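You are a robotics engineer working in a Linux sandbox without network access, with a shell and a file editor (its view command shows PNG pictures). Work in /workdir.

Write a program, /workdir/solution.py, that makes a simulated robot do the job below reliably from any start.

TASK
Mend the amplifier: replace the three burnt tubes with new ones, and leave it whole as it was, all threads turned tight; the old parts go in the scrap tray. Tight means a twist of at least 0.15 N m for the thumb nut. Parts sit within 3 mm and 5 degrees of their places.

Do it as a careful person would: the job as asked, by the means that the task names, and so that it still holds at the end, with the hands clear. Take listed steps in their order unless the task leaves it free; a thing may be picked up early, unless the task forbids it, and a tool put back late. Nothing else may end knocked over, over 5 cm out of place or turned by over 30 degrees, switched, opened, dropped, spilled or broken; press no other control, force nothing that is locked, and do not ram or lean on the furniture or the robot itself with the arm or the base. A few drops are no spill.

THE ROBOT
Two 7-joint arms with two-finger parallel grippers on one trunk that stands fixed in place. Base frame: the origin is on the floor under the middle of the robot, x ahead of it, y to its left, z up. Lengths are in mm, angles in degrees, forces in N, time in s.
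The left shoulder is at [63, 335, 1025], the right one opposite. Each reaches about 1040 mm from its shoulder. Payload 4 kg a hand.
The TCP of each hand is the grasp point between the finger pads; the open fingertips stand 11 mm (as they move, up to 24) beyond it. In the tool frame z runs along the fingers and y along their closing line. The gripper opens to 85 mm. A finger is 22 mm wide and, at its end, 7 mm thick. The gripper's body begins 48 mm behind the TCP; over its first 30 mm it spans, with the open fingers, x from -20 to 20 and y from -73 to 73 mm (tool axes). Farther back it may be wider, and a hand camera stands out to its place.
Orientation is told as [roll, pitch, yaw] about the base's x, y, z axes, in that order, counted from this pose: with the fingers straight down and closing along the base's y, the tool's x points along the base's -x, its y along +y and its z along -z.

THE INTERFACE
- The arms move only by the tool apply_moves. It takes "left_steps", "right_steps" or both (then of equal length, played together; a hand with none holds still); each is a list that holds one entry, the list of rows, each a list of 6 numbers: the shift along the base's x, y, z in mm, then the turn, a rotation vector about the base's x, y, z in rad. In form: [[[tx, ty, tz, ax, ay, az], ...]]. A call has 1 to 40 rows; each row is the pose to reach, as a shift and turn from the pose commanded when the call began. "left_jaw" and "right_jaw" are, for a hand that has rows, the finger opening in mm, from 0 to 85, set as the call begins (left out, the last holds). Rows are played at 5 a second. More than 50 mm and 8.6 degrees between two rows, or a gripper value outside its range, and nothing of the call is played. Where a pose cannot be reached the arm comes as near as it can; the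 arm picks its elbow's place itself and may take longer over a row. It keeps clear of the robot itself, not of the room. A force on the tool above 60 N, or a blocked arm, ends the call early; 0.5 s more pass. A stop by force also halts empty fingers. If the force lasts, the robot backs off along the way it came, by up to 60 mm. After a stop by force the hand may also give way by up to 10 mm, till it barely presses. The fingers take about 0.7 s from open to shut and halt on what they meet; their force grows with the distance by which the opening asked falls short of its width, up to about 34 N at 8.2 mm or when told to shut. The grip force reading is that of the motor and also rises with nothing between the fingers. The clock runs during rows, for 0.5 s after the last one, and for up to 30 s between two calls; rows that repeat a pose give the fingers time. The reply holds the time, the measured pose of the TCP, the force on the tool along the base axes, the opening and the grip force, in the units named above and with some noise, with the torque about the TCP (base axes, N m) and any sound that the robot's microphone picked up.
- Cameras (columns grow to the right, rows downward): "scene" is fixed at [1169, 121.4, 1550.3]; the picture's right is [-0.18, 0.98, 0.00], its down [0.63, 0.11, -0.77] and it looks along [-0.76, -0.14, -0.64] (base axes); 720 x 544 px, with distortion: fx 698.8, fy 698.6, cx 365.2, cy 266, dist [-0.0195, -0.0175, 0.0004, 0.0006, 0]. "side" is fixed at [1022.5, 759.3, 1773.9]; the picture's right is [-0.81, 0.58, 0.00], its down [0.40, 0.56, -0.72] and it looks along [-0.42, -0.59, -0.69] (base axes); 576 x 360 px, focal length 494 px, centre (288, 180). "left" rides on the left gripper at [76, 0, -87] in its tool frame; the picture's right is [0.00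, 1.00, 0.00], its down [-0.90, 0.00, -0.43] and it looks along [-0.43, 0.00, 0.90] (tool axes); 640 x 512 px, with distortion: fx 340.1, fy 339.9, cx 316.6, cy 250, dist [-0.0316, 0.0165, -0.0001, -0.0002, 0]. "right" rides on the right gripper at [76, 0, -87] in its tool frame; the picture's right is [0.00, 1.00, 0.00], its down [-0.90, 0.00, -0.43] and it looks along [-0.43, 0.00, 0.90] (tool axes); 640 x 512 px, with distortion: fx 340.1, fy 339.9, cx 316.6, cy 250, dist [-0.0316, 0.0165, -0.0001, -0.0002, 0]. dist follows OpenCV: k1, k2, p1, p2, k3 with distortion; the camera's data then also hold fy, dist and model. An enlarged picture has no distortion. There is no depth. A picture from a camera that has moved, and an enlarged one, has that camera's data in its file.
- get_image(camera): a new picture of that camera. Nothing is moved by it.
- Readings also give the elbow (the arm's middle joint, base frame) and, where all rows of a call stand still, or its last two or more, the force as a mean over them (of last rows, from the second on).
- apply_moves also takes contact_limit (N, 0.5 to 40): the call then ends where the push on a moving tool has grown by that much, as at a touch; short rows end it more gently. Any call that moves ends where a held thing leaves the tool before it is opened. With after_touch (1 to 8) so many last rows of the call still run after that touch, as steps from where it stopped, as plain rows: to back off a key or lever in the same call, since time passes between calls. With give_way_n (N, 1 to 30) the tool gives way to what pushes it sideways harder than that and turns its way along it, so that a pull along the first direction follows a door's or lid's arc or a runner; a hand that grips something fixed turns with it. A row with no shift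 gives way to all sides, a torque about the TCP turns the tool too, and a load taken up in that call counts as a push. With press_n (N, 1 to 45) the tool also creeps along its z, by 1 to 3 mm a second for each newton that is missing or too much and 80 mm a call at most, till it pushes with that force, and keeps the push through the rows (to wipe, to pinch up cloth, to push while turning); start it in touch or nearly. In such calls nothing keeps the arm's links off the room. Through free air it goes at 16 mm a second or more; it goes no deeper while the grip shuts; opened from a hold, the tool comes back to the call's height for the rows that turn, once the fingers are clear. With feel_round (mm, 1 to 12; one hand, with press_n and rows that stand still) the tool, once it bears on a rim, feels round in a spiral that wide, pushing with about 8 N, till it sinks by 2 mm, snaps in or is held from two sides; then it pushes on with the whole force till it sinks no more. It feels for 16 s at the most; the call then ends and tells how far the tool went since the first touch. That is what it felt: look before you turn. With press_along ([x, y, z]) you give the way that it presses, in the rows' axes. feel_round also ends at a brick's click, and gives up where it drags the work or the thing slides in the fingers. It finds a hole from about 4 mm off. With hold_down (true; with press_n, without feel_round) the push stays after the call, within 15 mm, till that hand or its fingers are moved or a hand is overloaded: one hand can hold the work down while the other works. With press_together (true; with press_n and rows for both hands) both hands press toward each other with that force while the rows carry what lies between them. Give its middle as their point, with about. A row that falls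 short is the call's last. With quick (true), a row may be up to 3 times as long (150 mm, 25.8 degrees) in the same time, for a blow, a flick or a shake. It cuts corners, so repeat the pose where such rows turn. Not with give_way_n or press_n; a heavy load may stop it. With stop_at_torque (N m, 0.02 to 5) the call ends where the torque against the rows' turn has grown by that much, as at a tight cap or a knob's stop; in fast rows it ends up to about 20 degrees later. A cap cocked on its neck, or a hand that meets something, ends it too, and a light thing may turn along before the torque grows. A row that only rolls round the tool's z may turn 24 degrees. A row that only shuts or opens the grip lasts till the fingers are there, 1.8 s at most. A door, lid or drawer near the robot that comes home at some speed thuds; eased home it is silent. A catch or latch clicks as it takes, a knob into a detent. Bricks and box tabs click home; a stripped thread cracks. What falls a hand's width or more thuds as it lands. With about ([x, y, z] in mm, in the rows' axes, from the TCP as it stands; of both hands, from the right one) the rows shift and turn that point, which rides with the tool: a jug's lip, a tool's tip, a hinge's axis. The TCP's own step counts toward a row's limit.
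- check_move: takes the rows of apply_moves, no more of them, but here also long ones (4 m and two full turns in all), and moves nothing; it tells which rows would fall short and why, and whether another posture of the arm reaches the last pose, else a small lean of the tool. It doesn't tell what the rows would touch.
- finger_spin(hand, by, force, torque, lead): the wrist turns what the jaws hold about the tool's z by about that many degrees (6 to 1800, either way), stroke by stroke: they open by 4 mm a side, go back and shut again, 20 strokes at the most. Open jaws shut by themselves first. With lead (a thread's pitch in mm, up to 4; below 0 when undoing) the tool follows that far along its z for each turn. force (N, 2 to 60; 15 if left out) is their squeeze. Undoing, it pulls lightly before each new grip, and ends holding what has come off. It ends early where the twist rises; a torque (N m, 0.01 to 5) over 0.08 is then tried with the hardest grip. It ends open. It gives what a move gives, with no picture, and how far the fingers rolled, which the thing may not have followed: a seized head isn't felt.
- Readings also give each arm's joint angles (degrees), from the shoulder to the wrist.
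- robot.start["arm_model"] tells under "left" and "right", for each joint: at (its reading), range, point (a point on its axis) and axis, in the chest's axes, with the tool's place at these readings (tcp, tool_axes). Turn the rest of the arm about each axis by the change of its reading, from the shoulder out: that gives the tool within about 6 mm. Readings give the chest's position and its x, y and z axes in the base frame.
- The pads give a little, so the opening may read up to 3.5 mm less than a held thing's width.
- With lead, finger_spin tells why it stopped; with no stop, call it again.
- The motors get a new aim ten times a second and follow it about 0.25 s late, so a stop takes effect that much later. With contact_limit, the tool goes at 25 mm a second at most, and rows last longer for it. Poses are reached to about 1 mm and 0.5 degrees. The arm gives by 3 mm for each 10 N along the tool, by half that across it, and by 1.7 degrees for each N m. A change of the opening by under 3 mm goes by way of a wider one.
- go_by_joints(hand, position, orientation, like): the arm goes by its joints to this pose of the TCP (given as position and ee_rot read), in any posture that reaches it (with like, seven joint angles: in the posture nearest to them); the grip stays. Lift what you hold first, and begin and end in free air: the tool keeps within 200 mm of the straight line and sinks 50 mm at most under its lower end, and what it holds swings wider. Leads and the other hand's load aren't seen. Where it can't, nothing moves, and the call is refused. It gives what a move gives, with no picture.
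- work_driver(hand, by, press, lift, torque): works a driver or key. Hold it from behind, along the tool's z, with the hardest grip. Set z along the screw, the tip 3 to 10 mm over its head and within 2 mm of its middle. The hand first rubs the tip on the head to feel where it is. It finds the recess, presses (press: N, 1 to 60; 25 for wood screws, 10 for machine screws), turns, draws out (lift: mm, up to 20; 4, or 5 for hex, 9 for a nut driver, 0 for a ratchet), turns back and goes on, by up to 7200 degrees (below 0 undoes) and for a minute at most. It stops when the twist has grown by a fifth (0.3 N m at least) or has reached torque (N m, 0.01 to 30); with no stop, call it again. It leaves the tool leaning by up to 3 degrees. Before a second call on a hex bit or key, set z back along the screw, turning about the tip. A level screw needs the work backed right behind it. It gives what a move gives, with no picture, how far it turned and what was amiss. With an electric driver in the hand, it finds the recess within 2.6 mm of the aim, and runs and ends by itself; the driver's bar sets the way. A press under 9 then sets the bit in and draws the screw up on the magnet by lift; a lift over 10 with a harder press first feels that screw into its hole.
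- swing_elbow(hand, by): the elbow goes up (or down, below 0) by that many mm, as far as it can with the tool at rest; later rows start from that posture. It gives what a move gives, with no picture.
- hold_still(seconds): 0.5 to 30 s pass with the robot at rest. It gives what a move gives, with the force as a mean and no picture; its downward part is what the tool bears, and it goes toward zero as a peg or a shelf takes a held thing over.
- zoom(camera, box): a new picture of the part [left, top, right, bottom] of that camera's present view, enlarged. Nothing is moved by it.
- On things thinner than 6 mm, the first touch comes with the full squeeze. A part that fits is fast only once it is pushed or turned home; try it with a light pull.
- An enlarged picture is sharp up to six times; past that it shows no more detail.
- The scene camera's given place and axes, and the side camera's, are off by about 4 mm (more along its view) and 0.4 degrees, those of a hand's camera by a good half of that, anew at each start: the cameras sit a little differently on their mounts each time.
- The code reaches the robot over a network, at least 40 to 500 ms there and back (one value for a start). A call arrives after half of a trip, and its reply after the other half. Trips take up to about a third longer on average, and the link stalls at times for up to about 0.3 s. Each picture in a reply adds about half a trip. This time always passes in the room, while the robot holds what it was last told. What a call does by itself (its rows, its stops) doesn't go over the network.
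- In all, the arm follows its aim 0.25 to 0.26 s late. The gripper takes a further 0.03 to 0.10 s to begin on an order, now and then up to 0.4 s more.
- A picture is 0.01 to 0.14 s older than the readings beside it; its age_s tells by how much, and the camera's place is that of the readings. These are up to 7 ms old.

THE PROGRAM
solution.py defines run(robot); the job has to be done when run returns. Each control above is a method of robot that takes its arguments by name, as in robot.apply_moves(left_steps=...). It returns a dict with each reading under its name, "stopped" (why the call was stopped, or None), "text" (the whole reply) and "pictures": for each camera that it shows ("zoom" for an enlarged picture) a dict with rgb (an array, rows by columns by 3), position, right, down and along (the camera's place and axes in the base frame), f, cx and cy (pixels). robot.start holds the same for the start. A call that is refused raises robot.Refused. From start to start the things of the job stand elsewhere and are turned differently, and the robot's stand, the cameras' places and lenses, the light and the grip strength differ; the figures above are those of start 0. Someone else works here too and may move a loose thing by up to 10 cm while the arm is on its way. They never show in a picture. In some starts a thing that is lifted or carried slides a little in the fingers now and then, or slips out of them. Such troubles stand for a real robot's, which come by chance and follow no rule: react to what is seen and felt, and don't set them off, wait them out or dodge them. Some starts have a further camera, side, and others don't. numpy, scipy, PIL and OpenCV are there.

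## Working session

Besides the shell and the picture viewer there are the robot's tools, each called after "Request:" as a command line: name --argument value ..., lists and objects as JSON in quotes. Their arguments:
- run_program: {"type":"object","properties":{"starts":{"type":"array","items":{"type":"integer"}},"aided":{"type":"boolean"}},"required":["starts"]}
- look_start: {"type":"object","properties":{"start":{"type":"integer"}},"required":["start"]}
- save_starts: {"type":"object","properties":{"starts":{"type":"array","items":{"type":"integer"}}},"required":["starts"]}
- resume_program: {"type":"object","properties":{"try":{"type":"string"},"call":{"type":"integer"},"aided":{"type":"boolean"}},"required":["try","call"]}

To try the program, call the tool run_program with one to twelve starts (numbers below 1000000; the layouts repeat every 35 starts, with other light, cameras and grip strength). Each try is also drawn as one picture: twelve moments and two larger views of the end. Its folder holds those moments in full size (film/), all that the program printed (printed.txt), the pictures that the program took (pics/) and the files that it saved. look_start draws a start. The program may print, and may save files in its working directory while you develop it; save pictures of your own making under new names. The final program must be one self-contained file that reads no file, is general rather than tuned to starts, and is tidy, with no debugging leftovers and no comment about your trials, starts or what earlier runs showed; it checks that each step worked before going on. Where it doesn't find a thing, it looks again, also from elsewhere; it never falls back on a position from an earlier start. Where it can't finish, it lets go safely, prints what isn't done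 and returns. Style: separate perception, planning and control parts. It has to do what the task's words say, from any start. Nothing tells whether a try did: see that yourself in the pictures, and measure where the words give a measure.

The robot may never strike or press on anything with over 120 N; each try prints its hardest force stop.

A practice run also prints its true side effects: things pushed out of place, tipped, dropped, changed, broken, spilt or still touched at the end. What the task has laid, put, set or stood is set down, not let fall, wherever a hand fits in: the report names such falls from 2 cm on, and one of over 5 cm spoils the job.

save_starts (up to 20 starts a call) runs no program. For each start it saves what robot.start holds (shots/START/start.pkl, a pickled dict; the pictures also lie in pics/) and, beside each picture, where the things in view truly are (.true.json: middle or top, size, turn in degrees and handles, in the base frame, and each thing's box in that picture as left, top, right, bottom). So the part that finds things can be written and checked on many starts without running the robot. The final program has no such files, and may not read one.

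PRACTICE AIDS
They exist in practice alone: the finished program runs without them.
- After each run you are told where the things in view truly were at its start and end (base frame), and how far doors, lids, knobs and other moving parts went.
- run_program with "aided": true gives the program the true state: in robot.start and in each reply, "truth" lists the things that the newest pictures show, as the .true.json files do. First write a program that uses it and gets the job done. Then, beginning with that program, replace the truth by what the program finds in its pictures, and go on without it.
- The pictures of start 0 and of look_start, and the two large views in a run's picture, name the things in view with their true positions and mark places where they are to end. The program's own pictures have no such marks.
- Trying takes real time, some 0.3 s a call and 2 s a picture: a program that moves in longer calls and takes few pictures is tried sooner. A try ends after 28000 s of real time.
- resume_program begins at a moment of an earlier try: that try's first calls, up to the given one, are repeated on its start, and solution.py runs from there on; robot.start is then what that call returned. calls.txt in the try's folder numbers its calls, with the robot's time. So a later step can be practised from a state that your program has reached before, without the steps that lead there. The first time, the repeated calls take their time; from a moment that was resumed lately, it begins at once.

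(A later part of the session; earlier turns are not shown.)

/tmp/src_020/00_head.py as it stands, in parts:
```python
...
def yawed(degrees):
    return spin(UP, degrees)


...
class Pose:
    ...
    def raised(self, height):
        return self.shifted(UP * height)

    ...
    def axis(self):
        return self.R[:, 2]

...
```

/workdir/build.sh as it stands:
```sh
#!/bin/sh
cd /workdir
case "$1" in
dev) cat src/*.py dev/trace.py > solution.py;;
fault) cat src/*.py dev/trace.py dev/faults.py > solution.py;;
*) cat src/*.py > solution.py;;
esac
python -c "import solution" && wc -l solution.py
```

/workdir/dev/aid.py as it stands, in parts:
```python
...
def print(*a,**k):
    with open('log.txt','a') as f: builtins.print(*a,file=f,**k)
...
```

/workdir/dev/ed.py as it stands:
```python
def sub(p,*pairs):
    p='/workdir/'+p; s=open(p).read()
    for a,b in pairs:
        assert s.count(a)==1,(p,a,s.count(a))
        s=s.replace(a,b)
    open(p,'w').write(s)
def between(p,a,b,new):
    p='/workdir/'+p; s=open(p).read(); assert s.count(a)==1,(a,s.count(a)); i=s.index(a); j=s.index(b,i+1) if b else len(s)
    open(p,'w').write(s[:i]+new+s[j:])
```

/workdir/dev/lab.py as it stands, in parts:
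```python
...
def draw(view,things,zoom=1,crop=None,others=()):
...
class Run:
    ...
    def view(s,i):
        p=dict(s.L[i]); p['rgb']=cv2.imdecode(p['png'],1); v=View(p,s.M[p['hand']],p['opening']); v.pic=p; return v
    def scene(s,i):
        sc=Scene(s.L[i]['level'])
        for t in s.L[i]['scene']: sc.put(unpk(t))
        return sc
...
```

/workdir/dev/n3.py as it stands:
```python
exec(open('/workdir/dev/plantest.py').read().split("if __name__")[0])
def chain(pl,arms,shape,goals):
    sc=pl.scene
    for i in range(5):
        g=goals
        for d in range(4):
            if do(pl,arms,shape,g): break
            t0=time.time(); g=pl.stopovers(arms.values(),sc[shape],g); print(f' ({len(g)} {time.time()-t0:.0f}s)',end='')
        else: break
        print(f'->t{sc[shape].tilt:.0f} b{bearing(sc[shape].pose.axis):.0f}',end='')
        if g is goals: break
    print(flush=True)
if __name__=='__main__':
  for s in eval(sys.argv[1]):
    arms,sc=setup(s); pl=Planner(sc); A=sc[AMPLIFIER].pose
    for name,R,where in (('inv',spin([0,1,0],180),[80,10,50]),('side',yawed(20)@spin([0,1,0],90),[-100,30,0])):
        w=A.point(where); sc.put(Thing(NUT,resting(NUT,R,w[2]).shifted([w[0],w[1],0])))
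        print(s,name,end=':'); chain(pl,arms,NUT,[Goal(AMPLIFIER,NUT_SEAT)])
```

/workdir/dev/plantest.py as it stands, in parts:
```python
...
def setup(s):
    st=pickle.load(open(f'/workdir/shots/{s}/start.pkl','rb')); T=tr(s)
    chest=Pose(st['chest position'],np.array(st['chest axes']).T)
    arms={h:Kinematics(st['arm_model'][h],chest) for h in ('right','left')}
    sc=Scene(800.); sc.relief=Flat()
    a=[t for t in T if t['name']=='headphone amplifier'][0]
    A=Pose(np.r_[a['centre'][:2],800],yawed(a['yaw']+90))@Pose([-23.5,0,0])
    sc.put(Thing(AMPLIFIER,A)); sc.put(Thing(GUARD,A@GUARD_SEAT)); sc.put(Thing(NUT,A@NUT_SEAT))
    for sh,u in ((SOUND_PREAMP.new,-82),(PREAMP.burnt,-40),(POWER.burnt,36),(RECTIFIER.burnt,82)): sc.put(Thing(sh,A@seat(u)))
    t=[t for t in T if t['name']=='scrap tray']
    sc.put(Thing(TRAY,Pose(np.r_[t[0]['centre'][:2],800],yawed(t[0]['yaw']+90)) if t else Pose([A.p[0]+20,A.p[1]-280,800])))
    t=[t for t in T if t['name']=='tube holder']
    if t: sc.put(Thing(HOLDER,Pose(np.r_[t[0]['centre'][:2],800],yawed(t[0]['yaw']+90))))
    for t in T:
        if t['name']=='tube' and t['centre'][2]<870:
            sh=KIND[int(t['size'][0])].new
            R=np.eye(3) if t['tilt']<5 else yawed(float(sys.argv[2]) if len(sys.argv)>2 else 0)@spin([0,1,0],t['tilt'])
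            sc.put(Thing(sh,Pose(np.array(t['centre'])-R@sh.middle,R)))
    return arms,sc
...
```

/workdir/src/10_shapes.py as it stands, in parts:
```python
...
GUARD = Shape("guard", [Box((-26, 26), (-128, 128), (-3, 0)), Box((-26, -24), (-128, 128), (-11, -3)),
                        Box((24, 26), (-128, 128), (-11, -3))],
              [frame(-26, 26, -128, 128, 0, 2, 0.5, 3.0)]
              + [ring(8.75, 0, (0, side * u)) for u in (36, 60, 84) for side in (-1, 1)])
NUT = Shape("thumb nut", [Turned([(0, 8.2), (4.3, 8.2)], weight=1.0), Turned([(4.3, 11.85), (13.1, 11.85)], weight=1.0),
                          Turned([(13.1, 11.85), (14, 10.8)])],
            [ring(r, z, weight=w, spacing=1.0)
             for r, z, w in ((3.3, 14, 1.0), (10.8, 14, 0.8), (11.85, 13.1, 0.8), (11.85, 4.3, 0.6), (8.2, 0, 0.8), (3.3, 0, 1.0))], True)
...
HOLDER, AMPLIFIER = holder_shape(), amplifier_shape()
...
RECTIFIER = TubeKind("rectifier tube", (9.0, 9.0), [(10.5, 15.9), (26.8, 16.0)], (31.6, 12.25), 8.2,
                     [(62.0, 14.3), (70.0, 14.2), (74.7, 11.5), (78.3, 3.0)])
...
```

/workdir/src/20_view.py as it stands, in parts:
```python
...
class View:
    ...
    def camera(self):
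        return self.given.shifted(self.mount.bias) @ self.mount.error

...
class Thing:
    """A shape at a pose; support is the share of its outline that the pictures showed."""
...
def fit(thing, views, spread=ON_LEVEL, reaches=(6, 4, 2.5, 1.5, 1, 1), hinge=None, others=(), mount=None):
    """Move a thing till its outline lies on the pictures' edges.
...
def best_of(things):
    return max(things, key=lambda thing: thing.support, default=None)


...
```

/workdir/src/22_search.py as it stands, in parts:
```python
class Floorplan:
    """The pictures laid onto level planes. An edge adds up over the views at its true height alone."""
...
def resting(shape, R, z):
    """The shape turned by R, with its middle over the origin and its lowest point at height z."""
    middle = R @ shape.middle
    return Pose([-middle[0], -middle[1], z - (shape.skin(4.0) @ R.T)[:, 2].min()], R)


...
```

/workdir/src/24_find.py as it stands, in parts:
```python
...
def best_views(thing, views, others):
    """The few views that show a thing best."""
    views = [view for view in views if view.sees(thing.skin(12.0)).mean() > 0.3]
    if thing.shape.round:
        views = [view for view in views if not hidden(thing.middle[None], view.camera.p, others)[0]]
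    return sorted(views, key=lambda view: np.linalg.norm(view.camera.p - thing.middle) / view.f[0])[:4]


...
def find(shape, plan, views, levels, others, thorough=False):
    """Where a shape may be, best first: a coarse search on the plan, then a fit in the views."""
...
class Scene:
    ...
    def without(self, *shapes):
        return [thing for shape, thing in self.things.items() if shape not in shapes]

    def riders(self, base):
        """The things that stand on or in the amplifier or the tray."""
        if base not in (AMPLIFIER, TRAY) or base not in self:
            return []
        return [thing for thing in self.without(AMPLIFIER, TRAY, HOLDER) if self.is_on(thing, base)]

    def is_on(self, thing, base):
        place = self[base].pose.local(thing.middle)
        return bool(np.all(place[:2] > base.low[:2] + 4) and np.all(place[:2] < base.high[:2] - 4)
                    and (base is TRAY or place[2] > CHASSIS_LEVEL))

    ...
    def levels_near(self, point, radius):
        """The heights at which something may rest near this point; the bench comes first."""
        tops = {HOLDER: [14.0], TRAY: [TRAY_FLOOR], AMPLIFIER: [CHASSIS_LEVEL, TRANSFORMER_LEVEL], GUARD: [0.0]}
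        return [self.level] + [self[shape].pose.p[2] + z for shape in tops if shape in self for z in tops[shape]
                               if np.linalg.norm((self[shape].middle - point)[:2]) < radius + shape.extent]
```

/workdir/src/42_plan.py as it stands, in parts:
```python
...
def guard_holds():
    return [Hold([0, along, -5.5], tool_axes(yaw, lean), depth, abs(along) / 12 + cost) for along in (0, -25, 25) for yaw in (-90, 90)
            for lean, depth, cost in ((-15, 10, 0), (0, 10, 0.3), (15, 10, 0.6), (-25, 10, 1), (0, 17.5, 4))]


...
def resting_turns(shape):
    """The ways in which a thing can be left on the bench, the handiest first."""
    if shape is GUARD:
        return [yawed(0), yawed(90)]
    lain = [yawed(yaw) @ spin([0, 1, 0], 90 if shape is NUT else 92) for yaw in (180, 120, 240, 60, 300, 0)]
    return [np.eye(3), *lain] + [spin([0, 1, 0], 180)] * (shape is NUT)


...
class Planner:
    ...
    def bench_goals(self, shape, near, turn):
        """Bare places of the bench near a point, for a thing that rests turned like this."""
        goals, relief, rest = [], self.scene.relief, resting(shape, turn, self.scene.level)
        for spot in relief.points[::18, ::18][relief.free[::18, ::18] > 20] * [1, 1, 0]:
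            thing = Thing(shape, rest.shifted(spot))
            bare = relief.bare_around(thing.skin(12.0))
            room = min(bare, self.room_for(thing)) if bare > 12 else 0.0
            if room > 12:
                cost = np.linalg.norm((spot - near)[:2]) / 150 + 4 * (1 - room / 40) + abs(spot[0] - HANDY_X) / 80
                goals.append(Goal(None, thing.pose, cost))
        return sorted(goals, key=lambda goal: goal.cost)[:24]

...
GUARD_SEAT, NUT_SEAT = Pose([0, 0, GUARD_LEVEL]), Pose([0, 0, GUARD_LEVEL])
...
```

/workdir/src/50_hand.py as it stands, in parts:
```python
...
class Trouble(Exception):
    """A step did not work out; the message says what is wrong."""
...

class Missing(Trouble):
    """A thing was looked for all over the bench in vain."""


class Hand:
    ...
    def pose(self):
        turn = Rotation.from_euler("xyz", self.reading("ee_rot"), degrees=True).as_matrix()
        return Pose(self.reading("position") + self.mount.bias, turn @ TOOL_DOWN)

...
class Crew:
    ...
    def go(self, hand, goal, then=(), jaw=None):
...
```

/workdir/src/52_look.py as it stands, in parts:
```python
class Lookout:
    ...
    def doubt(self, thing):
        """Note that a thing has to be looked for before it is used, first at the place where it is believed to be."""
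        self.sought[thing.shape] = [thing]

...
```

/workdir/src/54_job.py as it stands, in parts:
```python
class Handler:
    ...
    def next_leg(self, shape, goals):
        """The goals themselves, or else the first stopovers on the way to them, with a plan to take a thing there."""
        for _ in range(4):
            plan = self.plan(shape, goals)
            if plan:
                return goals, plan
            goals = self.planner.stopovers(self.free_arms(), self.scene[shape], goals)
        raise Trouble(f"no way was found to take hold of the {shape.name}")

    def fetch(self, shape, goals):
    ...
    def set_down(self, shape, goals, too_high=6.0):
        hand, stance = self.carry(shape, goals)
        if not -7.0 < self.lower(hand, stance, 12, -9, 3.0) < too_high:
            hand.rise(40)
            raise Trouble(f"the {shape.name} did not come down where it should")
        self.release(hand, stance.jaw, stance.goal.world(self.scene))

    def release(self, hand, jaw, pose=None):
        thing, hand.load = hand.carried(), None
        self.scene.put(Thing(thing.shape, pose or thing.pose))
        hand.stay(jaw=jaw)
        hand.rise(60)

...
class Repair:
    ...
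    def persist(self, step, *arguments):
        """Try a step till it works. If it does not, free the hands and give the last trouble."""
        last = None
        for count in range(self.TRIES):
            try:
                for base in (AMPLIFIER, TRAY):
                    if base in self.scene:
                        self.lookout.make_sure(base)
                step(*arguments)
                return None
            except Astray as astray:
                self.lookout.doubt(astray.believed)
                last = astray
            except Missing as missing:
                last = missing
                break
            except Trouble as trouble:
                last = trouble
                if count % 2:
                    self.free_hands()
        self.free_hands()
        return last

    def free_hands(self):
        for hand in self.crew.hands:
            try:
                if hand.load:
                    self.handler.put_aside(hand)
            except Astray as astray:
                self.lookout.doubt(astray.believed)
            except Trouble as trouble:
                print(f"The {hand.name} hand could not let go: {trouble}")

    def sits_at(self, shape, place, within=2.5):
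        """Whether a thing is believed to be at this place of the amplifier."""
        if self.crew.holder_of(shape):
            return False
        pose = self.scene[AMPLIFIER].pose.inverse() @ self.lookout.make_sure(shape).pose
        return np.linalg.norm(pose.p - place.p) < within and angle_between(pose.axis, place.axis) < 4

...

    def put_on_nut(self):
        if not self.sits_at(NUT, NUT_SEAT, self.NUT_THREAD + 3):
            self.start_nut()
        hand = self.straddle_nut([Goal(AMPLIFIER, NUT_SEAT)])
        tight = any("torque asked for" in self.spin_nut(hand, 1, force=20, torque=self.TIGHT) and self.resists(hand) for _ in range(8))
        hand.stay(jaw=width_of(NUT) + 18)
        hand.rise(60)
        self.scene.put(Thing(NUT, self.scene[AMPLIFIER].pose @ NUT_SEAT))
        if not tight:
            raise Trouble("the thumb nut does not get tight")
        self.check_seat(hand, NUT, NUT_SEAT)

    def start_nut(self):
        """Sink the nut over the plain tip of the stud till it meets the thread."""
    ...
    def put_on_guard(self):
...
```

```bash
cd /workdir && cp -r src /tmp/src_022 && python - <<'EOF'
import sys; sys.path.insert(0,'dev')
from ed import *
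sub('src/50_hand.py',('''class Missing(Trouble):''','''class Hemmed(Trouble):
    """No hand can get a thing from where it is to where it has to go."""

    def __init__(self, shape):
        super().__init__(f"no way was found to take hold of the {shape.name}")
        self.shape = shape


class Missing(Trouble):'''))
sub('src/54_job.py',
('''        raise Trouble(f"no way was found to take hold of the {shape.name}")
''','''        raise Hemmed(shape)
'''),
('''            except Missing as missing:
                last = missing
                break
''','''            except Hemmed as hemmed:
                last = hemmed
                if not self.make_room(hemmed.shape):
                    break
            except Missing as missing:
                last = missing
                break
'''),
('''    def free_hands(self):
''','''    def make_room(self, shape):
        """Try to get at a thing that no hand can take. Gives whether that is worth another try."""
        if all(part in self.scene and self.scene.is_on(self.scene[part], AMPLIFIER) for part in (GUARD, shape)) and shape is not GUARD:
            return not self.persist(self.handler.to_bench, GUARD) and not (shape is NUT and self.persist(self.handler.to_bench, NUT))
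        if self.scene[shape].support:
            self.lookout.doubt(self.scene[shape])
        return True

    def free_hands(self):
'''),
('''    def put_on_nut(self):
        if not self.sits_at(NUT, NUT_SEAT, self.NUT_THREAD + 3):
            self.start_nut()
''','''    def put_on_nut(self):
        if not self.sits_at(NUT, NUT_SEAT, self.NUT_THREAD + 3):
            self.put_on_guard()
            self.start_nut()
'''),
('''    def release(self, hand, jaw, pose=None):
''','''    def to_bench(self, shape):
        near = self.scene[AMPLIFIER].middle
        self.set_down(shape, [goal for turn in resting_turns(shape) for goal in self.planner.bench_goals(shape, near, turn)])

    def release(self, hand, jaw, pose=None):
'''))
EOF
grep -n "Hemmed\|make_room" src/*.py
```

```text
src/50_hand.py:19:class Hemmed(Trouble):
src/54_job.py:54:        raise Hemmed(shape)
src/54_job.py:180:            except Hemmed as hemmed:
src/54_job.py:182:                if not self.make_room(hemmed.shape):
src/54_job.py:194:    def make_room(self, shape):
```

```bash
cd /workdir && python - <<'EOF'
import sys; sys.path.insert(0,'dev')
from ed import *
between('src/54_job.py','    def make_room(self, shape):','    def free_hands(self):','''    def make_room(self, shape):
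        """Deal with a thing that no hand can take. Gives whether the step is worth another try.

        If it has fallen on the amplifier, the guard goes to the bench, and so does a nut that the guard would hem in again.
        """
        self.free_hands()
        if shape is GUARD or not {GUARD, shape} <= {rider.shape for rider in self.scene.riders(AMPLIFIER)}:
            self.lookout.doubt(self.scene[shape])
            return True
        return not any(self.persist(self.handler.to_bench, part) for part in ((GUARD, NUT) if shape is NUT else (GUARD,)))

''')
sub('src/42_plan.py',
('''        goals, relief, rest = [], self.scene.relief, resting(shape, turn, self.scene.level)
        for spot in relief.points[::18, ::18][relief.free[::18, ::18] > 20] * [1, 1, 0]:
''','''        goals, relief, rest = [], self.scene.relief, resting(shape, turn, self.scene.level)
        lattice = np.s_[::9, ::9] if shape is GUARD else np.s_[::18, ::18]
        for spot in relief.points[lattice][relief.free[lattice] > 20] * [1, 1, 0]:
'''),
('''        return [yawed(0), yawed(90)]''','''        return [yawed(yaw) for yaw in (0, 90, 45, 135)]'''))
EOF
sed -i 's/float(sys.argv\[2\]) if len(sys.argv)>2 else 0/float(os.environ.get("LY",0))/' dev/plantest.py
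sed -i 's/    for h in arms: do(pl.*$/    pass/' dev/g1.py
(python dev/g1.py runs/019_* > /tmp/a.txt 2>&1 & python dev/g1.py runs/020_* > /tmp/b.txt 2>&1; wait); cat /tmp/a.txt /tmp/b.txt
```

```text
019_start100:75 [gua L h0 0.6/3.2 3s][616.   356.88 810.89] 89.99999999999999 [gua L h0 0.0/0.6 0s]
019_start38:44 [gua L h0 2.0/4.1 2s][616.   309.66 811.11] 89.99999999999999 [gua L h0 0.0/2.0 0s]
019_start40:55 [gua L h0 2.7/4.1 2s][706.   369.73 812.51] 89.99999999999999 [gua L h0 0.0/2.7 0s]
019_start43:87 [guard NONE]
019_start45:17 [guard NONE]
019_start52:88 [gua L h0 2.1/3.2 2s][616.   296.42 811.41] 89.99999999999999 [gua L h0 0.0/2.1 0s]
019_start53:57 [gua L h0 2.2/4.1 2s][670.   411.53 812.56] 45.00000000000001 [gua L h0 0.1/2.2 0s]
019_start55:70 [guard NONE]
019_start81:61 [gua L h0 1.5/3.3 2s][616.   393.9  811.84] 135.0 [gua L h0 0.0/1.5 0s]
019_start85:70 [guard NONE]
020_start39:77 [gua L h0 1.4/3.4 2s][634.   407.53 811.85] 45.00000000000001 [gua L h0 0.0/1.4 0s]
020_start42:77 [gua R h0 0.0/6.9 2s][544.   173.72 811.96] 0.0 [gua R h0 1.5/0.0 0s]
020_start47:57 [gua L h0 1.6/2.9 2s][598.   338.93 811.33] 0.0 [gua L h0 0.0/1.6 0s]
020_start49:33 [gua R h0 0.0/7.6 1s][544.   166.65 811.91] 0.0 [gua R h0 2.1/0.0 0s]
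020_start51:67 [guard NONE]
020_start56:28 [gua L h0 0.1/4.6 2s][670.   120.15 811.58] 0.0 [gua L h0 0.0/0.1 0s]
020_start57:38 [gua L h0 0.0/3.4 2s][526.   299.46 812.61] 0.0 [gua L h0 0.0/0.0 0s]
020_start58:33 [gua L h0 0.0/4.5 2s][634.   439.5  809.96] 89.99999999999999 [gua L h0 0.0/0.0 0s]
020_start59:74 [guard NONE]
020_start60:24 [gua L h0 0.0/3.5 2s][616.   459.33 811.17] 89.99999999999999 [gua L h0 0.0/0.0 0s]
```

```bash
cd /workdir && python - <<'EOF'
import sys; sys.path.insert(0,'dev')
from ed import *
sub('src/42_plan.py',
('''(-25, 10, 1), (0, 17.5, 4))]''','''(-25, 10, 1), (0, 17.5, 4), (-22, 21, 7), (22, 21, 7))]'''))
EOF
(python dev/g1.py runs/019_start{43,45,55} > /tmp/a.txt 2>&1 & python dev/g1.py runs/019_start85 runs/020_start5{1,9} > /tmp/b.txt 2>&1; wait); cat /tmp/a.txt /tmp/b.txt
```

```text
019_start43:87 [gua R h22 0.2/3.3 2s][580.   227.83 811.22] 0.0 [gua R h22 0.2/0.2 0s]
019_start45:17 [gua R h22 0.2/5.4 2s][598.   237.19 810.87] 0.0 [gua R h22 1.2/0.2 0s]
019_start55:70 [gua L h22 0.2/3.7 3s][688.   248.68 810.26] 0.0 [gua L h22 0.2/0.2 0s]
019_start85:70 [gua L h22 0.2/3.9 2s][634.   328.01 811.97] 135.0 [gua L h22 0.2/0.2 0s]
020_start51:67 [gua L h22 0.2/3.9 2s][652.   361.47 810.94] 45.00000000000001 [gua L h22 0.2/0.2 0s]
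020_start59:74 [gua L h22 1.6/3.5 2s][652.   309.79 811.68] 45.00000000000001 [gua L h22 0.2/1.6 0s]
```

```bash
cd /workdir && python - <<'EOF'
import sys; sys.path.insert(0,'dev')
from ed import *
between('dev/faults.py','FAULTS = {','COUNT = ','''FAULTS = {
 3: {("thumb nut", -1): 0.35},
 4: {("thumb nut", -1): 0.3},
 5: {("burnt rectifier tube", 1): 0.15},
 7: {("thumb nut", -1): 0.2},
}
''')
EOF
./build.sh fault
```

```text
2429 solution.py
```

Request:
run_program --starts '[3,4,5,7]' --aided true

```text
start 3: the program ran to its end; ended at 1305 s after 493 calls; force stops 0; side effects: none; picture: runs/023_start3/film.png
truly, at the start (base frame, mm): headphone amplifier middle [580.0, -150.0, 880.0], turned -91.0 degrees; tube guard middle [556.0, -150.0, 938.0], turned -91.0 degrees; tube middle [512.0, 139.0, 839.0], turned -40.0 degrees; tube middle [681.0, 248.0, 837.0], turned -120.0 degrees; tube middle [563.0, 248.0, 826.0], turned -36.0 degrees; tube middle [554.0, -232.0, 879.0], turned -91.0 degrees; thumb nut middle [556.0, -150.0, 951.0], turned -91.0 degrees; burnt tube middle [558.0, -68.0, 892.0], turned -91.0 degrees; burnt tube middle [557.0, -114.0, 890.0], turned -91.0 degrees; burnt tube middle [555.0, -190.0, 879.0], turned -91.0 degrees; tamp scrap top [596.0, -427.0, 804.0], turned -93.0 degrees
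truly, at the end (base frame, mm): headphone amplifier middle [580.0, -150.0, 880.0], turned -91.0 degrees; tube guard middle [555.0, -150.0, 938.0], turned -91.0 degrees; tube middle [558.0, -68.0, 892.0], turned 168.0 degrees; tube middle [557.0, -114.0, 890.0], turned 118.0 degrees; tube middle [555.0, -190.0, 879.0], turned 37.0 degrees; tube middle [553.0, -232.0, 879.0], turned -91.0 degrees; thumb nut middle [556.0, -150.0, 951.0], turned 45.0 degrees; burnt tube middle [546.0, -419.0, 820.0], turned -17.0 degrees; burnt tube middle [642.0, -424.0, 819.0], turned 0.0 degrees; burnt tube middle [585.0, -475.0, 815.0], turned 85.0 degrees; tamp scrap top [596.0, -427.0, 804.0], turned -93.0 degrees; scrap tray middle [596.0, -427.0, 815.0], turned -93.0 degrees; sponge middle [770.0, 530.0, 816.0], turned 180.0 degrees; memory stick middle [742.0, -395.0, 807.0], turned -88.0 degrees
truly, parts that move: test rig power switch turns from 0 (shut) to 24 (open) degrees: -0 at the start, -0 to -0 on the way, -0 at the end; test rig test button slides from 0 (shut) to 3 (open) mm: -0 at the start, -0 to -0 on the way, -0 at the end; test rig stop button slides from 0 (shut) to 3 (open) mm: -0 at the start, -0 to -0 on the way, -0 at the end; battery tester test button slides from 0 (shut) to 3 (open) mm: -0 at the start, -0 to -0 on the way, -0 at the end; tester cradle contact spring slides from 0 (shut) to 2 (open) mm: -0 at the start, -0 to -0 on the way, -0 at the end
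The amplifier is mended.

start 4: the program ran to its end; ended at 1615 s after 511 calls; force stops 0; side effects: none; picture: runs/023_start4/film.png
truly, at the start (base frame, mm): headphone amplifier middle [588.0, -86.0, 880.0], turned -85.0 degrees; tube guard middle [564.0, -88.0, 938.0], turned -85.0 degrees; tube middle [578.0, 308.0, 839.0], turned 52.0 degrees; tube middle [511.0, 177.0, 837.0], turned 150.0 degrees; tube middle [741.0, 108.0, 826.0], turned 178.0 degrees; tube middle [571.0, -170.0, 879.0], turned -85.0 degrees; thumb nut middle [564.0, -88.0, 951.0], turned -85.0 degrees; burnt tube middle [556.0, -7.0, 892.0], turned -85.0 degrees; burnt tube middle [560.0, -53.0, 890.0], turned -85.0 degrees; burnt tube middle [567.0, -128.0, 879.0], turned -85.0 degrees; tamp scrap top [568.0, -362.0, 804.0], turned -81.0 degrees; tube holder middle [615.0, 183.0, 813.0], turned -91.0 degrees; scrap tray middle [568.0, -362.0, 815.0], turned -81.0 degrees; rechargeable battery middle [752.0, 41.0, 811.0], turned -110.0 degrees
truly, at the end (base frame, mm): headphone amplifier middle [587.0, -86.0, 880.0], turned -85.0 degrees; tube guard middle [616.0, 408.0, 805.0], turned 45.0 degrees; tube middle [556.0, -7.0, 892.0], turned -94.0 degrees; tube middle [560.0, -53.0, 890.0], turned 170.0 degrees; tube middle [567.0, -128.0, 879.0], turned -85.0 degrees; tube middle [571.0, -170.0, 879.0], turned -85.0 degrees; thumb nut middle [633.0, -47.0, 858.0], turned 164.0 degrees; burnt tube middle [510.0, -353.0, 819.0], turned -173.0 degrees; burnt tube middle [615.0, -361.0, 819.0], turned 7.0 degrees; burnt tube middle [564.0, -417.0, 814.0], turned -81.0 degrees; tamp scrap top [569.0, -362.0, 804.0], turned -81.0 degrees; scrap tray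 middle [569.0, -362.0, 815.0], turned -81.0 degrees; sponge middle [770.0, 580.0, 816.0], turned -180.0 degrees
truly, parts that move: test rig power switch turns from 0 (shut) to 24 (open) degrees: -0 at the start, -0 to -0 on the way, -0 at the end; test rig test button slides from 0 (shut) to 3 (open) mm: -0 at the start, -0 to -0 on the way, -0 at the end; test rig stop button slides from 0 (shut) to 3 (open) mm: -0 at the start, -0 to -0 on the way, -0 at the end; battery tester test button slides from 0 (shut) to 3 (open) mm: -0 at the start, -0 to -0 on the way, -0 at the end; tester cradle contact spring slides from 0 (shut) to 2 (open) mm: -0 at the start, -0 to -0 on the way, -0 at the end
Not done:
screw the thumb nut tight: no way was found to take hold of the thumb nut

start 5: the program ran to its end; ended at 1962 s after 705 calls; force stops 0; side effects: none; picture: runs/023_start5/film.png
truly, at the start (base frame, mm): headphone amplifier middle [643.0, -88.0, 880.0], turned -85.0 degrees; tube guard middle [620.0, -90.0, 938.0], turned -85.0 degrees; tube middle [623.0, 123.0, 853.0], turned 118.0 degrees; tube middle [714.0, 297.0, 837.0], turned -65.0 degrees; tube middle [784.0, -72.0, 826.0], turned -123.0 degrees; tube middle [627.0, -172.0, 879.0], turned -85.0 degrees; thumb nut middle [620.0, -90.0, 951.0], turned -85.0 degrees; burnt tube middle [612.0, -9.0, 892.0], turned -85.0 degrees; burnt tube middle [616.0, -55.0, 890.0], turned -85.0 degrees; burnt tube middle [623.0, -130.0, 879.0], turned -85.0 degrees; tamp scrap top [666.0, -366.0, 804.0], turned -102.0 degrees; tube holder middle [634.0, 162.0, 813.0], turned -78.0 degrees
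truly, at the end (base frame, mm): headphone amplifier middle [643.0, -88.0, 880.0], turned -85.0 degrees; tube guard middle [619.0, -90.0, 938.0], turned -85.0 degrees; tube middle [612.0, -9.0, 892.0], turned 169.0 degrees; tube middle [616.0, -55.0, 890.0], turned 180.0 degrees; tube middle [623.0, -130.0, 879.0], turned -87.0 degrees; tube middle [627.0, -172.0, 879.0], turned -85.0 degrees; thumb nut middle [619.0, -90.0, 951.0], turned 52.0 degrees; burnt tube middle [619.0, -375.0, 820.0], turned 169.0 degrees; burnt tube middle [699.0, -395.0, 819.0], turned -5.0 degrees; burnt tube middle [645.0, -316.0, 815.0], turned 79.0 degrees; tamp scrap top [666.0, -366.0, 804.0], turned -102.0 degrees; scrap tray middle [666.0, -366.0, 815.0], turned -102.0 degrees
truly, parts that move: battery tester test button slides from 0 (shut) to 3 (open) mm: -0 at the start, -0 to -0 on the way, -0 at the end; tester cradle contact spring slides from 0 (shut) to 2 (open) mm: -0 at the start, -0 to -0 on the way, -0 at the end; test rig power switch turns from 0 (shut) to 24 (open) degrees: -0 at the start, -0 to -0 on the way, -0 at the end; soldering station power switch turns from 0 (shut) to 24 (open) degrees: -0 at the start, -0 to -0 on the way, -0 at the end; test rig stop button slides from 0 (shut) to 3 (open) mm: -0 at the start, -0 to -0 on the way, -0 at the end; test rig test button slides from 0 (shut) to 3 (open) mm: -0 at the start, -0 to -0 on the way, -0 at the end
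The amplifier is mended.

start 7: the program ran to its end; ended at 1383 s after 504 calls; force stops 0; side effects: none; picture: runs/023_start7/film.png
truly, at the start (base frame, mm): headphone amplifier middle [620.0, -103.0, 880.0], turned -83.0 degrees; tube guard middle [597.0, -106.0, 938.0], turned -83.0 degrees; tube middle [701.0, 288.0, 839.0], turned -135.0 degrees; tube middle [747.0, 38.0, 837.0], turned -97.0 degrees; tube middle [589.0, 67.0, 826.0], turned 21.0 degrees; tube middle [607.0, -187.0, 879.0], turned -83.0 degrees; thumb nut middle [597.0, -106.0, 951.0], turned -83.0 degrees; burnt tube middle [586.0, -24.0, 892.0], turned -83.0 degrees; burnt tube middle [592.0, -70.0, 890.0], turned -83.0 degrees; burnt tube middle [602.0, -145.0, 879.0], turned -83.0 degrees; tamp scrap top [612.0, -358.0, 804.0], turned -81.0 degrees; tube holder middle [657.0, 157.0, 813.0], turned -90.0 degrees
truly, at the end (base frame, mm): headphone amplifier middle [620.0, -103.0, 880.0], turned -83.0 degrees; tube guard middle [596.0, -106.0, 938.0], turned -83.0 degrees; tube middle [586.0, -24.0, 892.0], turned 8.0 degrees; tube middle [592.0, -70.0, 890.0], turned -166.0 degrees; tube middle [602.0, -145.0, 879.0], turned 134.0 degrees; tube middle [607.0, -187.0, 879.0], turned -83.0 degrees; thumb nut middle [596.0, -106.0, 951.0], turned -125.0 degrees; burnt tube middle [555.0, -348.0, 819.0], turned -180.0 degrees; burnt tube middle [669.0, -349.0, 818.0], turned -169.0 degrees; burnt tube middle [613.0, -403.0, 815.0], turned 98.0 degrees; tamp scrap top [612.0, -358.0, 804.0], turned -81.0 degrees; scrap tray middle [612.0, -358.0, 815.0], turned -81.0 degrees
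truly, parts that move: test rig test button slides from 0 (shut) to 3 (open) mm: -0 at the start, -0 to -0 on the way, -0 at the end; battery tester test button slides from 0 (shut) to 3 (open) mm: -0 at the start, -0 to -0 on the way, -0 at the end; tester cradle contact spring slides from 0 (shut) to 2 (open) mm: -0 at the start, -0 to -0 on the way, -0 at the end; test rig power switch turns from 0 (shut) to 24 (open) degrees: -0 at the start, -0 to -0 on the way, -0 at the end
The amplifier is mended.
```

```bash
cd /workdir; for s in 3 4 5 7; do echo "== $s"; sed -n '/INJECT/,$p' runs/023_start$s/log.txt | grep -v "finger_spin\|confirm#\| at \|lowered\|inhand" | cut -c1-190 | head -48; done
```

```text
== 3
1008 INJECT drop thumb nut [ 612.8 -150.5  982.3] [ 58.5   1.  182.2]
1009    apply_moves right ['heard: thud']  [ 612.7 -150.7 1008.4] 35.6
1010 TROUBLE Astray the thumb nut is not where it should be ['travel', 'go', 'faulty_glide', 'stay', 'play']
1029  find#87 7s thumb nut <thumb nut [ 613.  -150.6  859.4] tilt0 b0.0 s0.55 ERR[-0.   0.4  1.4] tilt0>
1029  plan 2s thumb nut 1 arm-1 lean0 c0.0+4.0 jaw33 tilt0
1054  over thumb nut right [ 554.8 -149.4  970.6] tilt0 c1.6 jaw42 op24.1 [  35.   33.   27.   72.  -14.   78. -100.]
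1082    apply_moves right ['the right tool went since the first touch: [0.1, -0.3, -1.3]']  [ 555.7 -150.4  976.1] 24.1
1082  release thumb nut [ 0.8 -0.5 -0.5] [2.6 1.7 4.4]
1085  plan 1s thumb nut 1 arm-1 lean0 c0.0+0.0 jaw42 tilt0
1285    apply_moves right [] stopped in row 19 (right hand): the torque grew by the amount asked; the commanded pose is now the measured on [ 555.7 -149.8  970.9] 22.6
1286  resists True [0.02, 0.01, -0.02]
1299  measure#93 <thumb nut [ 555.3 -149.5  950.7] tilt0 b-1.3 s0.62 ERR[-0.7  0.5 -0.3] tilt0> local [  0.7   0.5 143.7] 0.2
1299 STEP take the right hand clear
1305 STEP take the left hand clear
1305 END cpu 124.593774452
== 4
1210 INJECT drop thumb nut [621.  -82.7 982. ] [ 59.3   0.2 181.8]
1211    apply_moves right ['heard: thud']  [ 621.3  -82.5 1007.7] 35.3
1213 TROUBLE Astray the thumb nut is not where it should be ['travel', 'go', 'faulty_glide', 'stay', 'play']
1238  find#87 9s thumb nut <thumb nut [632.7 -45.9 859.3] tilt179 b67.1 s0.48 ERR[-0.3  1.1  1.3] tilt180>
1238  plan 4s thumb nut 1 None
1238  plan 4s thumb nut 28 None
1238  plan 3s thumb nut 32 None
1238  plan 3s thumb nut 32 None
1238 TROUBLE Hemmed no way was found to take hold of the thumb nut ['start_nut', 'carry', 'fetch', 'next_leg']
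1238  plan 3s guard 88 arm1 lean0 c4.0+1.2 jaw70 tilt0
1309  over guard left [616.5 409.1 823.3] tilt0 c3.5 jaw70 op51.9 [-11.  41.  -5.  73.   3.  66. 141.]
1323  release guard [-0.3  0.4  0.8] [-0.3  0.5 -0.2]
1327  plan 3s thumb nut 192 None
1327  plan 3s thumb nut 32 None
1327  plan 3s thumb nut 32 None
1327  plan 3s thumb nut 32 None
1327 TROUBLE Hemmed no way was found to take hold of the thumb nut ['set_down', 'carry', 'fetch', 'next_leg']
1379  find#92 9s thumb nut <thumb nut [632.6 -45.7 857.6] tilt178 b30.9 s0.50 ERR[-0.4  1.3 -0.4] tilt180>
1379  plan 3s thumb nut 192 None
1379  plan 3s thumb nut 32 None
1379  plan 3s thumb nut 32 None
1379  plan 3s thumb nut 32 None
1379 TROUBLE Hemmed no way was found to take hold of the thumb nut ['set_down', 'carry', 'fetch', 'next_leg']
1428  find#95 9s thumb nut <thumb nut [632.6 -45.7 857.2] tilt178 b28.1 s0.49 ERR[-0.4  1.3 -0.8] tilt180>
1428  plan 3s thumb nut 192 None
1428  plan 3s thumb nut 32 None
1428  plan 4s thumb nut 32 None
1428  plan 4s thumb nut 32 None
1428 TROUBLE Hemmed no way was found to take hold of the thumb nut ['set_down', 'carry', 'fetch', 'next_leg']
1478  find#98 8s thumb nut <thumb nut [632.7 -45.7 857.4] tilt178 b34.5 s0.51 ERR[-0.3  1.3 -0.6] tilt180>
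1478  plan 3s thumb nut 192 None
1478  plan 3s thumb nut 32 None
1478  plan 3s thumb nut 32 None
1478  plan 3s thumb nut 32 None
1478 TROUBLE Hemmed no way was found to take hold of the thumb nut ['set_down', 'carry', 'fetch', 'next_leg']
1528  find#101 8s thumb nut <thumb nut [632.6 -45.8 857.5] tilt178 b25.9 s0.51 ERR[-0.4  1.2 -0.5] tilt180>
1528  plan 3s thumb nut 192 None
1528  plan 3s thumb nut 32 None
1528  plan 3s thumb nut 32 None
1528  plan 3s thumb nut 32 None
1528 TROUBLE Hemmed no way was found to take hold of the thumb nut ['set_down', 'carry', 'fetch', 'next_leg']
1578  find#104 8s thumb nut <thumb nut [632.7 -45.8 857.4] tilt178 b25.1 s0.52 ERR[-0.3  1.2 -0.6] tilt180>
1578  plan 3s thumb nut 192 None
1578  plan 3s thumb nut 32 None
1578  plan 3s thumb nut 32 None
1578  plan 3s thumb nut 32 None
1578 TROUBLE Hemmed no way was found to take hold of the thumb nut ['set_down', 'carry', 'fetch', 'next_leg']
1578 FAILED screw the thumb nut tight: no way was found to take hold of the thumb nut
== 5
617 INJECT drop burnt rectifier tube [611.9 -12.5 978.4] [ -0.8  77.6 178.5]
618    apply_moves right ['heard: thud']  [ 611.1  -14.5 1053.4] 40.7
620 TROUBLE Astray the burnt rectifier tube is not where it should be ['travel', 'go', 'faulty_glide', 'stay', 'play']
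645  find#52 13s burnt rectifier tube <burnt rectifier tube [612.4  -6.3 889.2] tilt0 b0.0 s0.30 ERR[ 0.4  2.7 -3.8] tilt0> <burnt rectifier tube [538.3 -38.8 815.6] tilt91 b90.0 s0.21 ERR[-
676  find#55 19s burnt rectifier tube <burnt rectifier tube [658.5  95.8 820.5] tilt105 b-169.1 s0.22 ERR[ 46.5 104.8 -72.5] tilt0> <burnt rectifier tube [532.9 106.1 823. ] tilt105 b-179.2 
711  find#58 20s burnt rectifier tube <burnt rectifier tube [641.1 128.1 839.1] tilt0 b-0.0 s0.21 ERR[ 29.1 137.1 -53.9] tilt0>
740  find#61 18s burnt rectifier tube <burnt rectifier tube [607.9  -4.5 889.1] tilt0 b0.0 s0.33 ERR[-4.1  4.5 -3.9] tilt0> <burnt rectifier tube [ 890.3 -126.5  821.7] tilt106 b-175.9 s0.26
776  find#64 21s burnt rectifier tube <burnt rectifier tube [612.2  -8.3 889.2] tilt0 b-0.0 s0.37 ERR[ 0.2  0.7 -3.8] tilt0> <burnt rectifier tube [652.2  63.7 821.1] tilt107 b-174.5 s0.22 E
813  find#67 21s burnt rectifier tube <burnt rectifier tube [556.4 -33.5 822.2] tilt78 b98.6 s0.20 ERR[-55.6 -24.5 -70.8] tilt0> <burnt rectifier tube [ 671.2 -163.6  923.6] tilt94 b-92.1 s0
856  find#70 20s burnt rectifier tube <burnt rectifier tube [ 885.9 -177.5  818.1] tilt93 b88.6 s0.23 ERR[ 273.9 -168.5  -74.9] tilt0> <burnt rectifier tube [846.5 -51.8 821.5] tilt106 b176.
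896  find#73 15s burnt rectifier tube <burnt rectifier tube [602.5 166.  819.2] tilt107 b-77.6 s0.16 ERR[ -9.5 175.  -73.8] tilt0> <burnt rectifier tube [541.9 351.2 822.1] tilt78 b85.1 s0.1
933  find#76 16s burnt rectifier tube <burnt rectifier tube [827.8  90.9 814.5] tilt92 b-90.6 s0.25 ERR[215.8  99.9 -78.5] tilt0>
974  find#79 15s burnt rectifier tube <burnt rectifier tube [ 611.  -248.6  865.8] tilt92 b-72.3 s0.14 ERR[  -1.  -239.6  -27.2] tilt0>
1008  find#82 19s burnt rectifier tube <burnt rectifier tube [ 831.4 -353.2  822.8] tilt74 b102.9 s0.22 ERR[ 219.4 -344.2  -70.2] tilt0>
1046  find#85 14s burnt rectifier tube
1070  find#88 15s burnt rectifier tube <burnt rectifier tube [846.3 601.2 816. ] tilt91 b-89.2 s0.19 ERR[234.3 610.2 -77. ] tilt0>
1102  find#91 19s burnt rectifier tube <burnt rectifier tube [ 888.8 -152.5  813.4] tilt91 b90.1 s0.27 ERR[ 276.8 -143.5  -79.6] tilt0> <burnt rectifier tube [ 840.6 -181.9  812.1] tilt88 b-
1130  find#94 17s burnt rectifier tube <burnt rectifier tube [898.9  19.4 811.1] tilt93 b87.6 s0.21 ERR[286.9  28.4 -81.9] tilt0> <burnt rectifier tube [829.3  81.3 822.9] tilt105 b89.6 s0.1
1162  find#97 20s burnt rectifier tube <burnt rectifier tube [ 887.7 -145.5  816.2] tilt91 b-89.6 s0.31 ERR[ 275.7 -136.5  -76.8] tilt0> <burnt rectifier tube [ 836.6 -181.   823.2] tilt78 b
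1193  find#100 18s burnt rectifier tube <burnt rectifier tube [ 888.5 -147.9  814.3] tilt89 b-90.4 s0.22 ERR[ 276.5 -138.9  -78.7] tilt0> <burnt rectifier tube [ 888.1 -203.4  815.9] tilt97 
1221  find#103 17s burnt rectifier tube <burnt rectifier tube [ 888.6 -371.9  816.3] tilt90 b-91.3 s0.27 ERR[ 276.6 -362.9  -76.7] tilt0> <burnt rectifier tube [ 840.5 -339.5  813.8] tilt97 
1262  find#106 15s burnt rectifier tube <burnt rectifier tube [592.1  11.9 865.9] tilt92 b90.5 s0.18 ERR[-19.9  20.9 -27.1] tilt0>
1292  find#109 16s burnt rectifier tube <burnt rectifier tube [597.3 188.7 820.2] tilt75 b103.1 s0.15 ERR[-14.7 197.7 -72.8] tilt0>
1326  find#112 15s burnt rectifier tube <burnt rectifier tube [611.4 153.1 822.5] tilt76 b-89.4 s0.17 ERR[ -0.6 162.1 -70.5] tilt0>
1326  plan 5s burnt rectifier tube 48 arm-1 lean12 c0.0+0.9 jaw47 tilt12
1378  over burnt rectifier tube right [ 613.  -392.4  859.1] tilt41 c1.8 jaw47 op29.1 [-53.  65. -69.  68.  17.  74.  66.]
1390  release burnt rectifier tube [ 0.2 -0.1 -3.4] [0.1 0.1 0.5]
1413  find#118 3s burnt preamp tube <burnt preamp tube [ 645.3 -314.9  814.6] tilt88 b168.6 s0.50 ERR[ 0.3  1.1 -0.4] tilt90>
1413  find#118 4s burnt power tube <burnt power tube [ 699.  -394.2  818.7] tilt91 b-97.5 s0.54 ERR[ 0.   0.8 -0.3] tilt92>
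1413  find#118 4s burnt rectifier tube <burnt rectifier tube [ 618.7 -374.4  819.8] tilt91 b-106.4 s0.54 ERR[-0.3  0.6 -0.2] tilt92>
1413 STEP put in the new power tube
1447  find#121 1s new power tube <new power tube [714.3 297.6 837.2] tilt0 b0.0 s0.70 ERR[0.3 0.6 0.2] tilt0>
1447  plan 1s new power tube 1 arm1 lean12 c0.0+0.0 jaw45 tilt12
1474  over new power tube left [616.  -51.7 923.8] tilt12 c0.2 jaw45 op26.8 [  43.   53.   38.   47.  -40.   83. -110.]
1484    apply_moves left ['heard: snap'] stopped in row 13 (left hand): the force on the tool changed by as much as was asked; the commanded pose now l [616.3 -51.6 924.6] 26.8
1493  plugged True [0.3 0.1 0.7]
1493  release new power tube [ 0.5 -0.2  0.7] [-0.3  4.  10.6]
1502  measure#126 <new power tube [616.3 -53.6 890.3] tilt0 b-84.7 s0.61 ERR[0.3 1.4 0.3] tilt0> local [-0.  35.9 53.2] 0.2
1502 STEP put in the new rectifier tube
1522  find#129 2s new rectifier tube <new rectifier tube [623.6 123.7 852.7] tilt0 b-0.0 s0.55 ERR[ 0.6  0.7 -0.3] tilt0>
1522  plan 1s new rectifier tube 1 arm1 lean12 c0.0+0.1 jaw47 tilt12
1545  over new rectifier tube left [610.6 -10.2 927.5] tilt12 c0.6 jaw47 op28.7 [37. 51. -0. 44. 12. 85. 91.]
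1554    apply_moves left ['heard: snap'] stopped in row 12 (left hand): the force on the tool changed by as much as was asked; the commanded pose now l [610.7  -9.7 927.7] 28.7
1566  plugged True [-0.   0.5  0.2]
1566  release new rectifier tube [0.1 0.6 0.2] [-2.2  0.6 10.7]
1581  measure#134 <new rectifier tube [612.   -7.9 892.1] tilt1 b50.3 s0.54 ERR[0.  1.1 0.1] tilt0> local [-0.4 82.6 53. ] 0.6
1581 STEP put in the new preamp tube
1593  find#137 2s new preamp tube <new preamp tube [784.3 -71.9 826.3] tilt0 b-0.0 s0.59 ERR[0.3 0.1 0.3] tilt0>
== 7
1073 INJECT drop thumb nut [663.2 -94.9 983. ] [ 67.8   1.8 182. ]
1074    apply_moves right ['heard: thud']  [ 663.3  -94.9 1009.2] 35.5
1076 TROUBLE Astray the thumb nut is not where it should be ['travel', 'go', 'faulty_glide', 'stay', 'play']
1090  find#89 6s thumb nut <thumb nut [664.7 -94.5 858.9] tilt2 b-0.0 s0.51 ERR[0.7 0.5 0.9] tilt0>
1090  plan 2s thumb nut 1 arm-1 lean0 c0.0+3.1 jaw33 tilt2
1121  over thumb nut right [ 596.3 -105.1  971.4] tilt0 c1.7 jaw42 op23.2 [  32.   40.   20.   57.  -14.   85. -112.]
1149    apply_moves right ['the right tool went since the first touch: [-0.1, 0.0, -1.3]']  [ 596.5 -105.2  976.3] 23.1
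1149  release thumb nut [ 0.2  0.  -1.1] [ 0.5 -0.1  6.6]
1152  plan 1s thumb nut 1 arm-1 lean0 c0.0+0.0 jaw42 tilt0
1362    apply_moves right [] stopped in row 3 (right hand): the torque grew by the amount asked; the commanded pose is now the measured one [ 596.5 -105.5  971.7] 22.6
1363  resists True [0.02, 0.0, -0.01]
1377  measure#95 <thumb nut [ 596.7 -105.   951.9] tilt0 b7.5 s0.62 ERR[0.7 1.  0.9] tilt0> local [  0.5   0.5 144. ] 0.1
1377 STEP take the right hand clear
1382 STEP take the left hand clear
1382 END cpu 123.558888391
```

```bash
cd /workdir && cat > dev/g2.py <<'EOF'
exec(open('/workdir/dev/lab.py').read())
R=Run('023_start5'); shape=RECTIFIER.burnt
for end in (52,61,64,67,76,88,91,97,103):
    views=[R.view(i) for i in range(end-3,end)]; sc=R.scene(end-1); others=sc.without(shape)
    c=np.mean([v.camera.p+v.camera.axis*((v.camera.p[2]-850)/-v.camera.axis[2]) for v in views],axis=0)
    plan=Floorplan(views,c-110,c+110,others); t0=time.time()
    found=find(shape,plan,views,sc.levels_near(c,110),others,True); t1=time.time()
    print(end,c,f'{t1-t0:.0f}s')
    for t in found[:3]:
        vs=best_views(t,views,others)
        f=best_of(fit(Thing(shape,t.pose.raised(z)),vs,(3,3,4,4,4,2),(3,2,1.5,1,0.7),others=others) for z in (0,4,8))
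        print('   ',t.middle,f'{t.tilt:.0f} {t.support:.2f}','->',f.middle,f'{f.tilt:.0f} {f.support:.2f}')
EOF
python dev/g2.py
```

```text
52 [671.19  68.19 850.  ] 19s
    [612.73  -7.61 889.22] 0 0.35 -> [612.21  -7.77 892.76] 0 0.49
    [611.03 165.26 821.65] 106 0.29 -> [610.3  164.27 824.67] 106 0.32
    [616.41  94.7  822.18] 106 0.17 -> [616.35  94.64 822.68] 106 0.18
61 [717.25 -26.67 850.  ] 18s
    [619.19 -15.33 922.33] 89 0.28 -> [618.88 -15.03 921.76] 88 0.26
    [ 606.86 -107.3   889.12] 0 0.26 -> [ 607.   -107.11  889.25] 1 0.30
    [827.42  57.71 821.62] 75 0.24 -> [827.74  57.75 820.67] 76 0.24
64 [611.62   1.56 850.  ] 17s
    [613.55  -8.15 889.24] 0 0.28 -> [612.06  -8.08 892.85] 0 0.54
    [682.25 -28.1  919.8 ] 87 0.23 -> [682.28 -27.77 919.94] 85 0.23
    [650.22  59.37 828.43] 92 0.17 -> [650.11  59.49 828.62] 92 0.17
67 [ 566.7  -198.46  850.  ] 15s
    [ 606.63 -154.59  911.17] 91 0.18 -> [ 606.69 -154.45  910.79] 90 0.18
    [ 565.05 -118.01  820.55] 107 0.16 -> [ 565.15 -117.9   819.25] 108 0.16
76 [758.88 248.35 850.  ] 13s
    [849.05 227.43 816.01] 94 0.15 -> [848.92 228.01 816.27] 94 0.16
88 [706.3  491.29 850.  ] 13s
    [812.16 571.04 821.97] 75 0.17 -> [812.11 570.59 821.99] 74 0.18
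91 [ 844.2  -132.81  850.  ] 15s
    [ 786.   -204.76  822.36] 79 0.46 -> [ 784.51 -204.9   829.96] 79 0.47
    [ 888.82 -152.46  813.36] 91 0.27 -> [ 888.95 -152.43  812.99] 91 0.26
    [ 886.03 -232.63  820.02] 105 0.26 -> [ 886.38 -233.06  819.11] 105 0.25
97 [ 820.56 -132.63  850.  ] 15s
    [ 887.69 -145.71  816.29] 91 0.30 -> [ 887.73 -145.34  816.2 ] 91 0.30
    [ 887.69 -206.89  816.03] 90 0.29 -> [ 887.67 -206.87  816.04] 90 0.29
    [ 836.59 -212.13  822.59] 76 0.26 -> [ 836.59 -212.14  822.61] 76 0.25
103 [ 819.59 -373.9   850.  ] 14s
    [ 888.61 -371.83  816.29] 90 0.27 -> [ 888.72 -372.05  816.05] 90 0.26
    [ 890.28 -316.46  815.53] 90 0.25 -> [ 890.3  -316.53  815.47] 90 0.24
    [ 876.47 -426.8   814.84] 91 0.21 -> [ 876.87 -426.81  814.75] 91 0.19
```

```bash
cd /workdir && cat > dev/g3.py <<'EOF'
exec(open('/workdir/dev/lab.py').read())
R=Run('023_start5'); shape=RECTIFIER.burnt; end=91
views=[R.view(i) for i in range(end-3,end)]; sc=R.scene(end-1); others=sc.without(shape)
c=np.array([844.2,-132.81,850]); plan=Floorplan(views,c-110,c+110,others)
t=find(shape,plan,views,sc.levels_near(c,110),others,True)[0]
print(t.middle,t.support,len(best_views(t,views,others)))
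ims=[cv2.resize(draw(v,[t],1,None,others),(480,384)) for v in views]
cv2.imwrite('m.png',np.hstack(ims)[...,::-1])
EOF
python dev/g3.py
```

```text
[ 786.   -204.76  822.36] 0.4576155883075365 1
```

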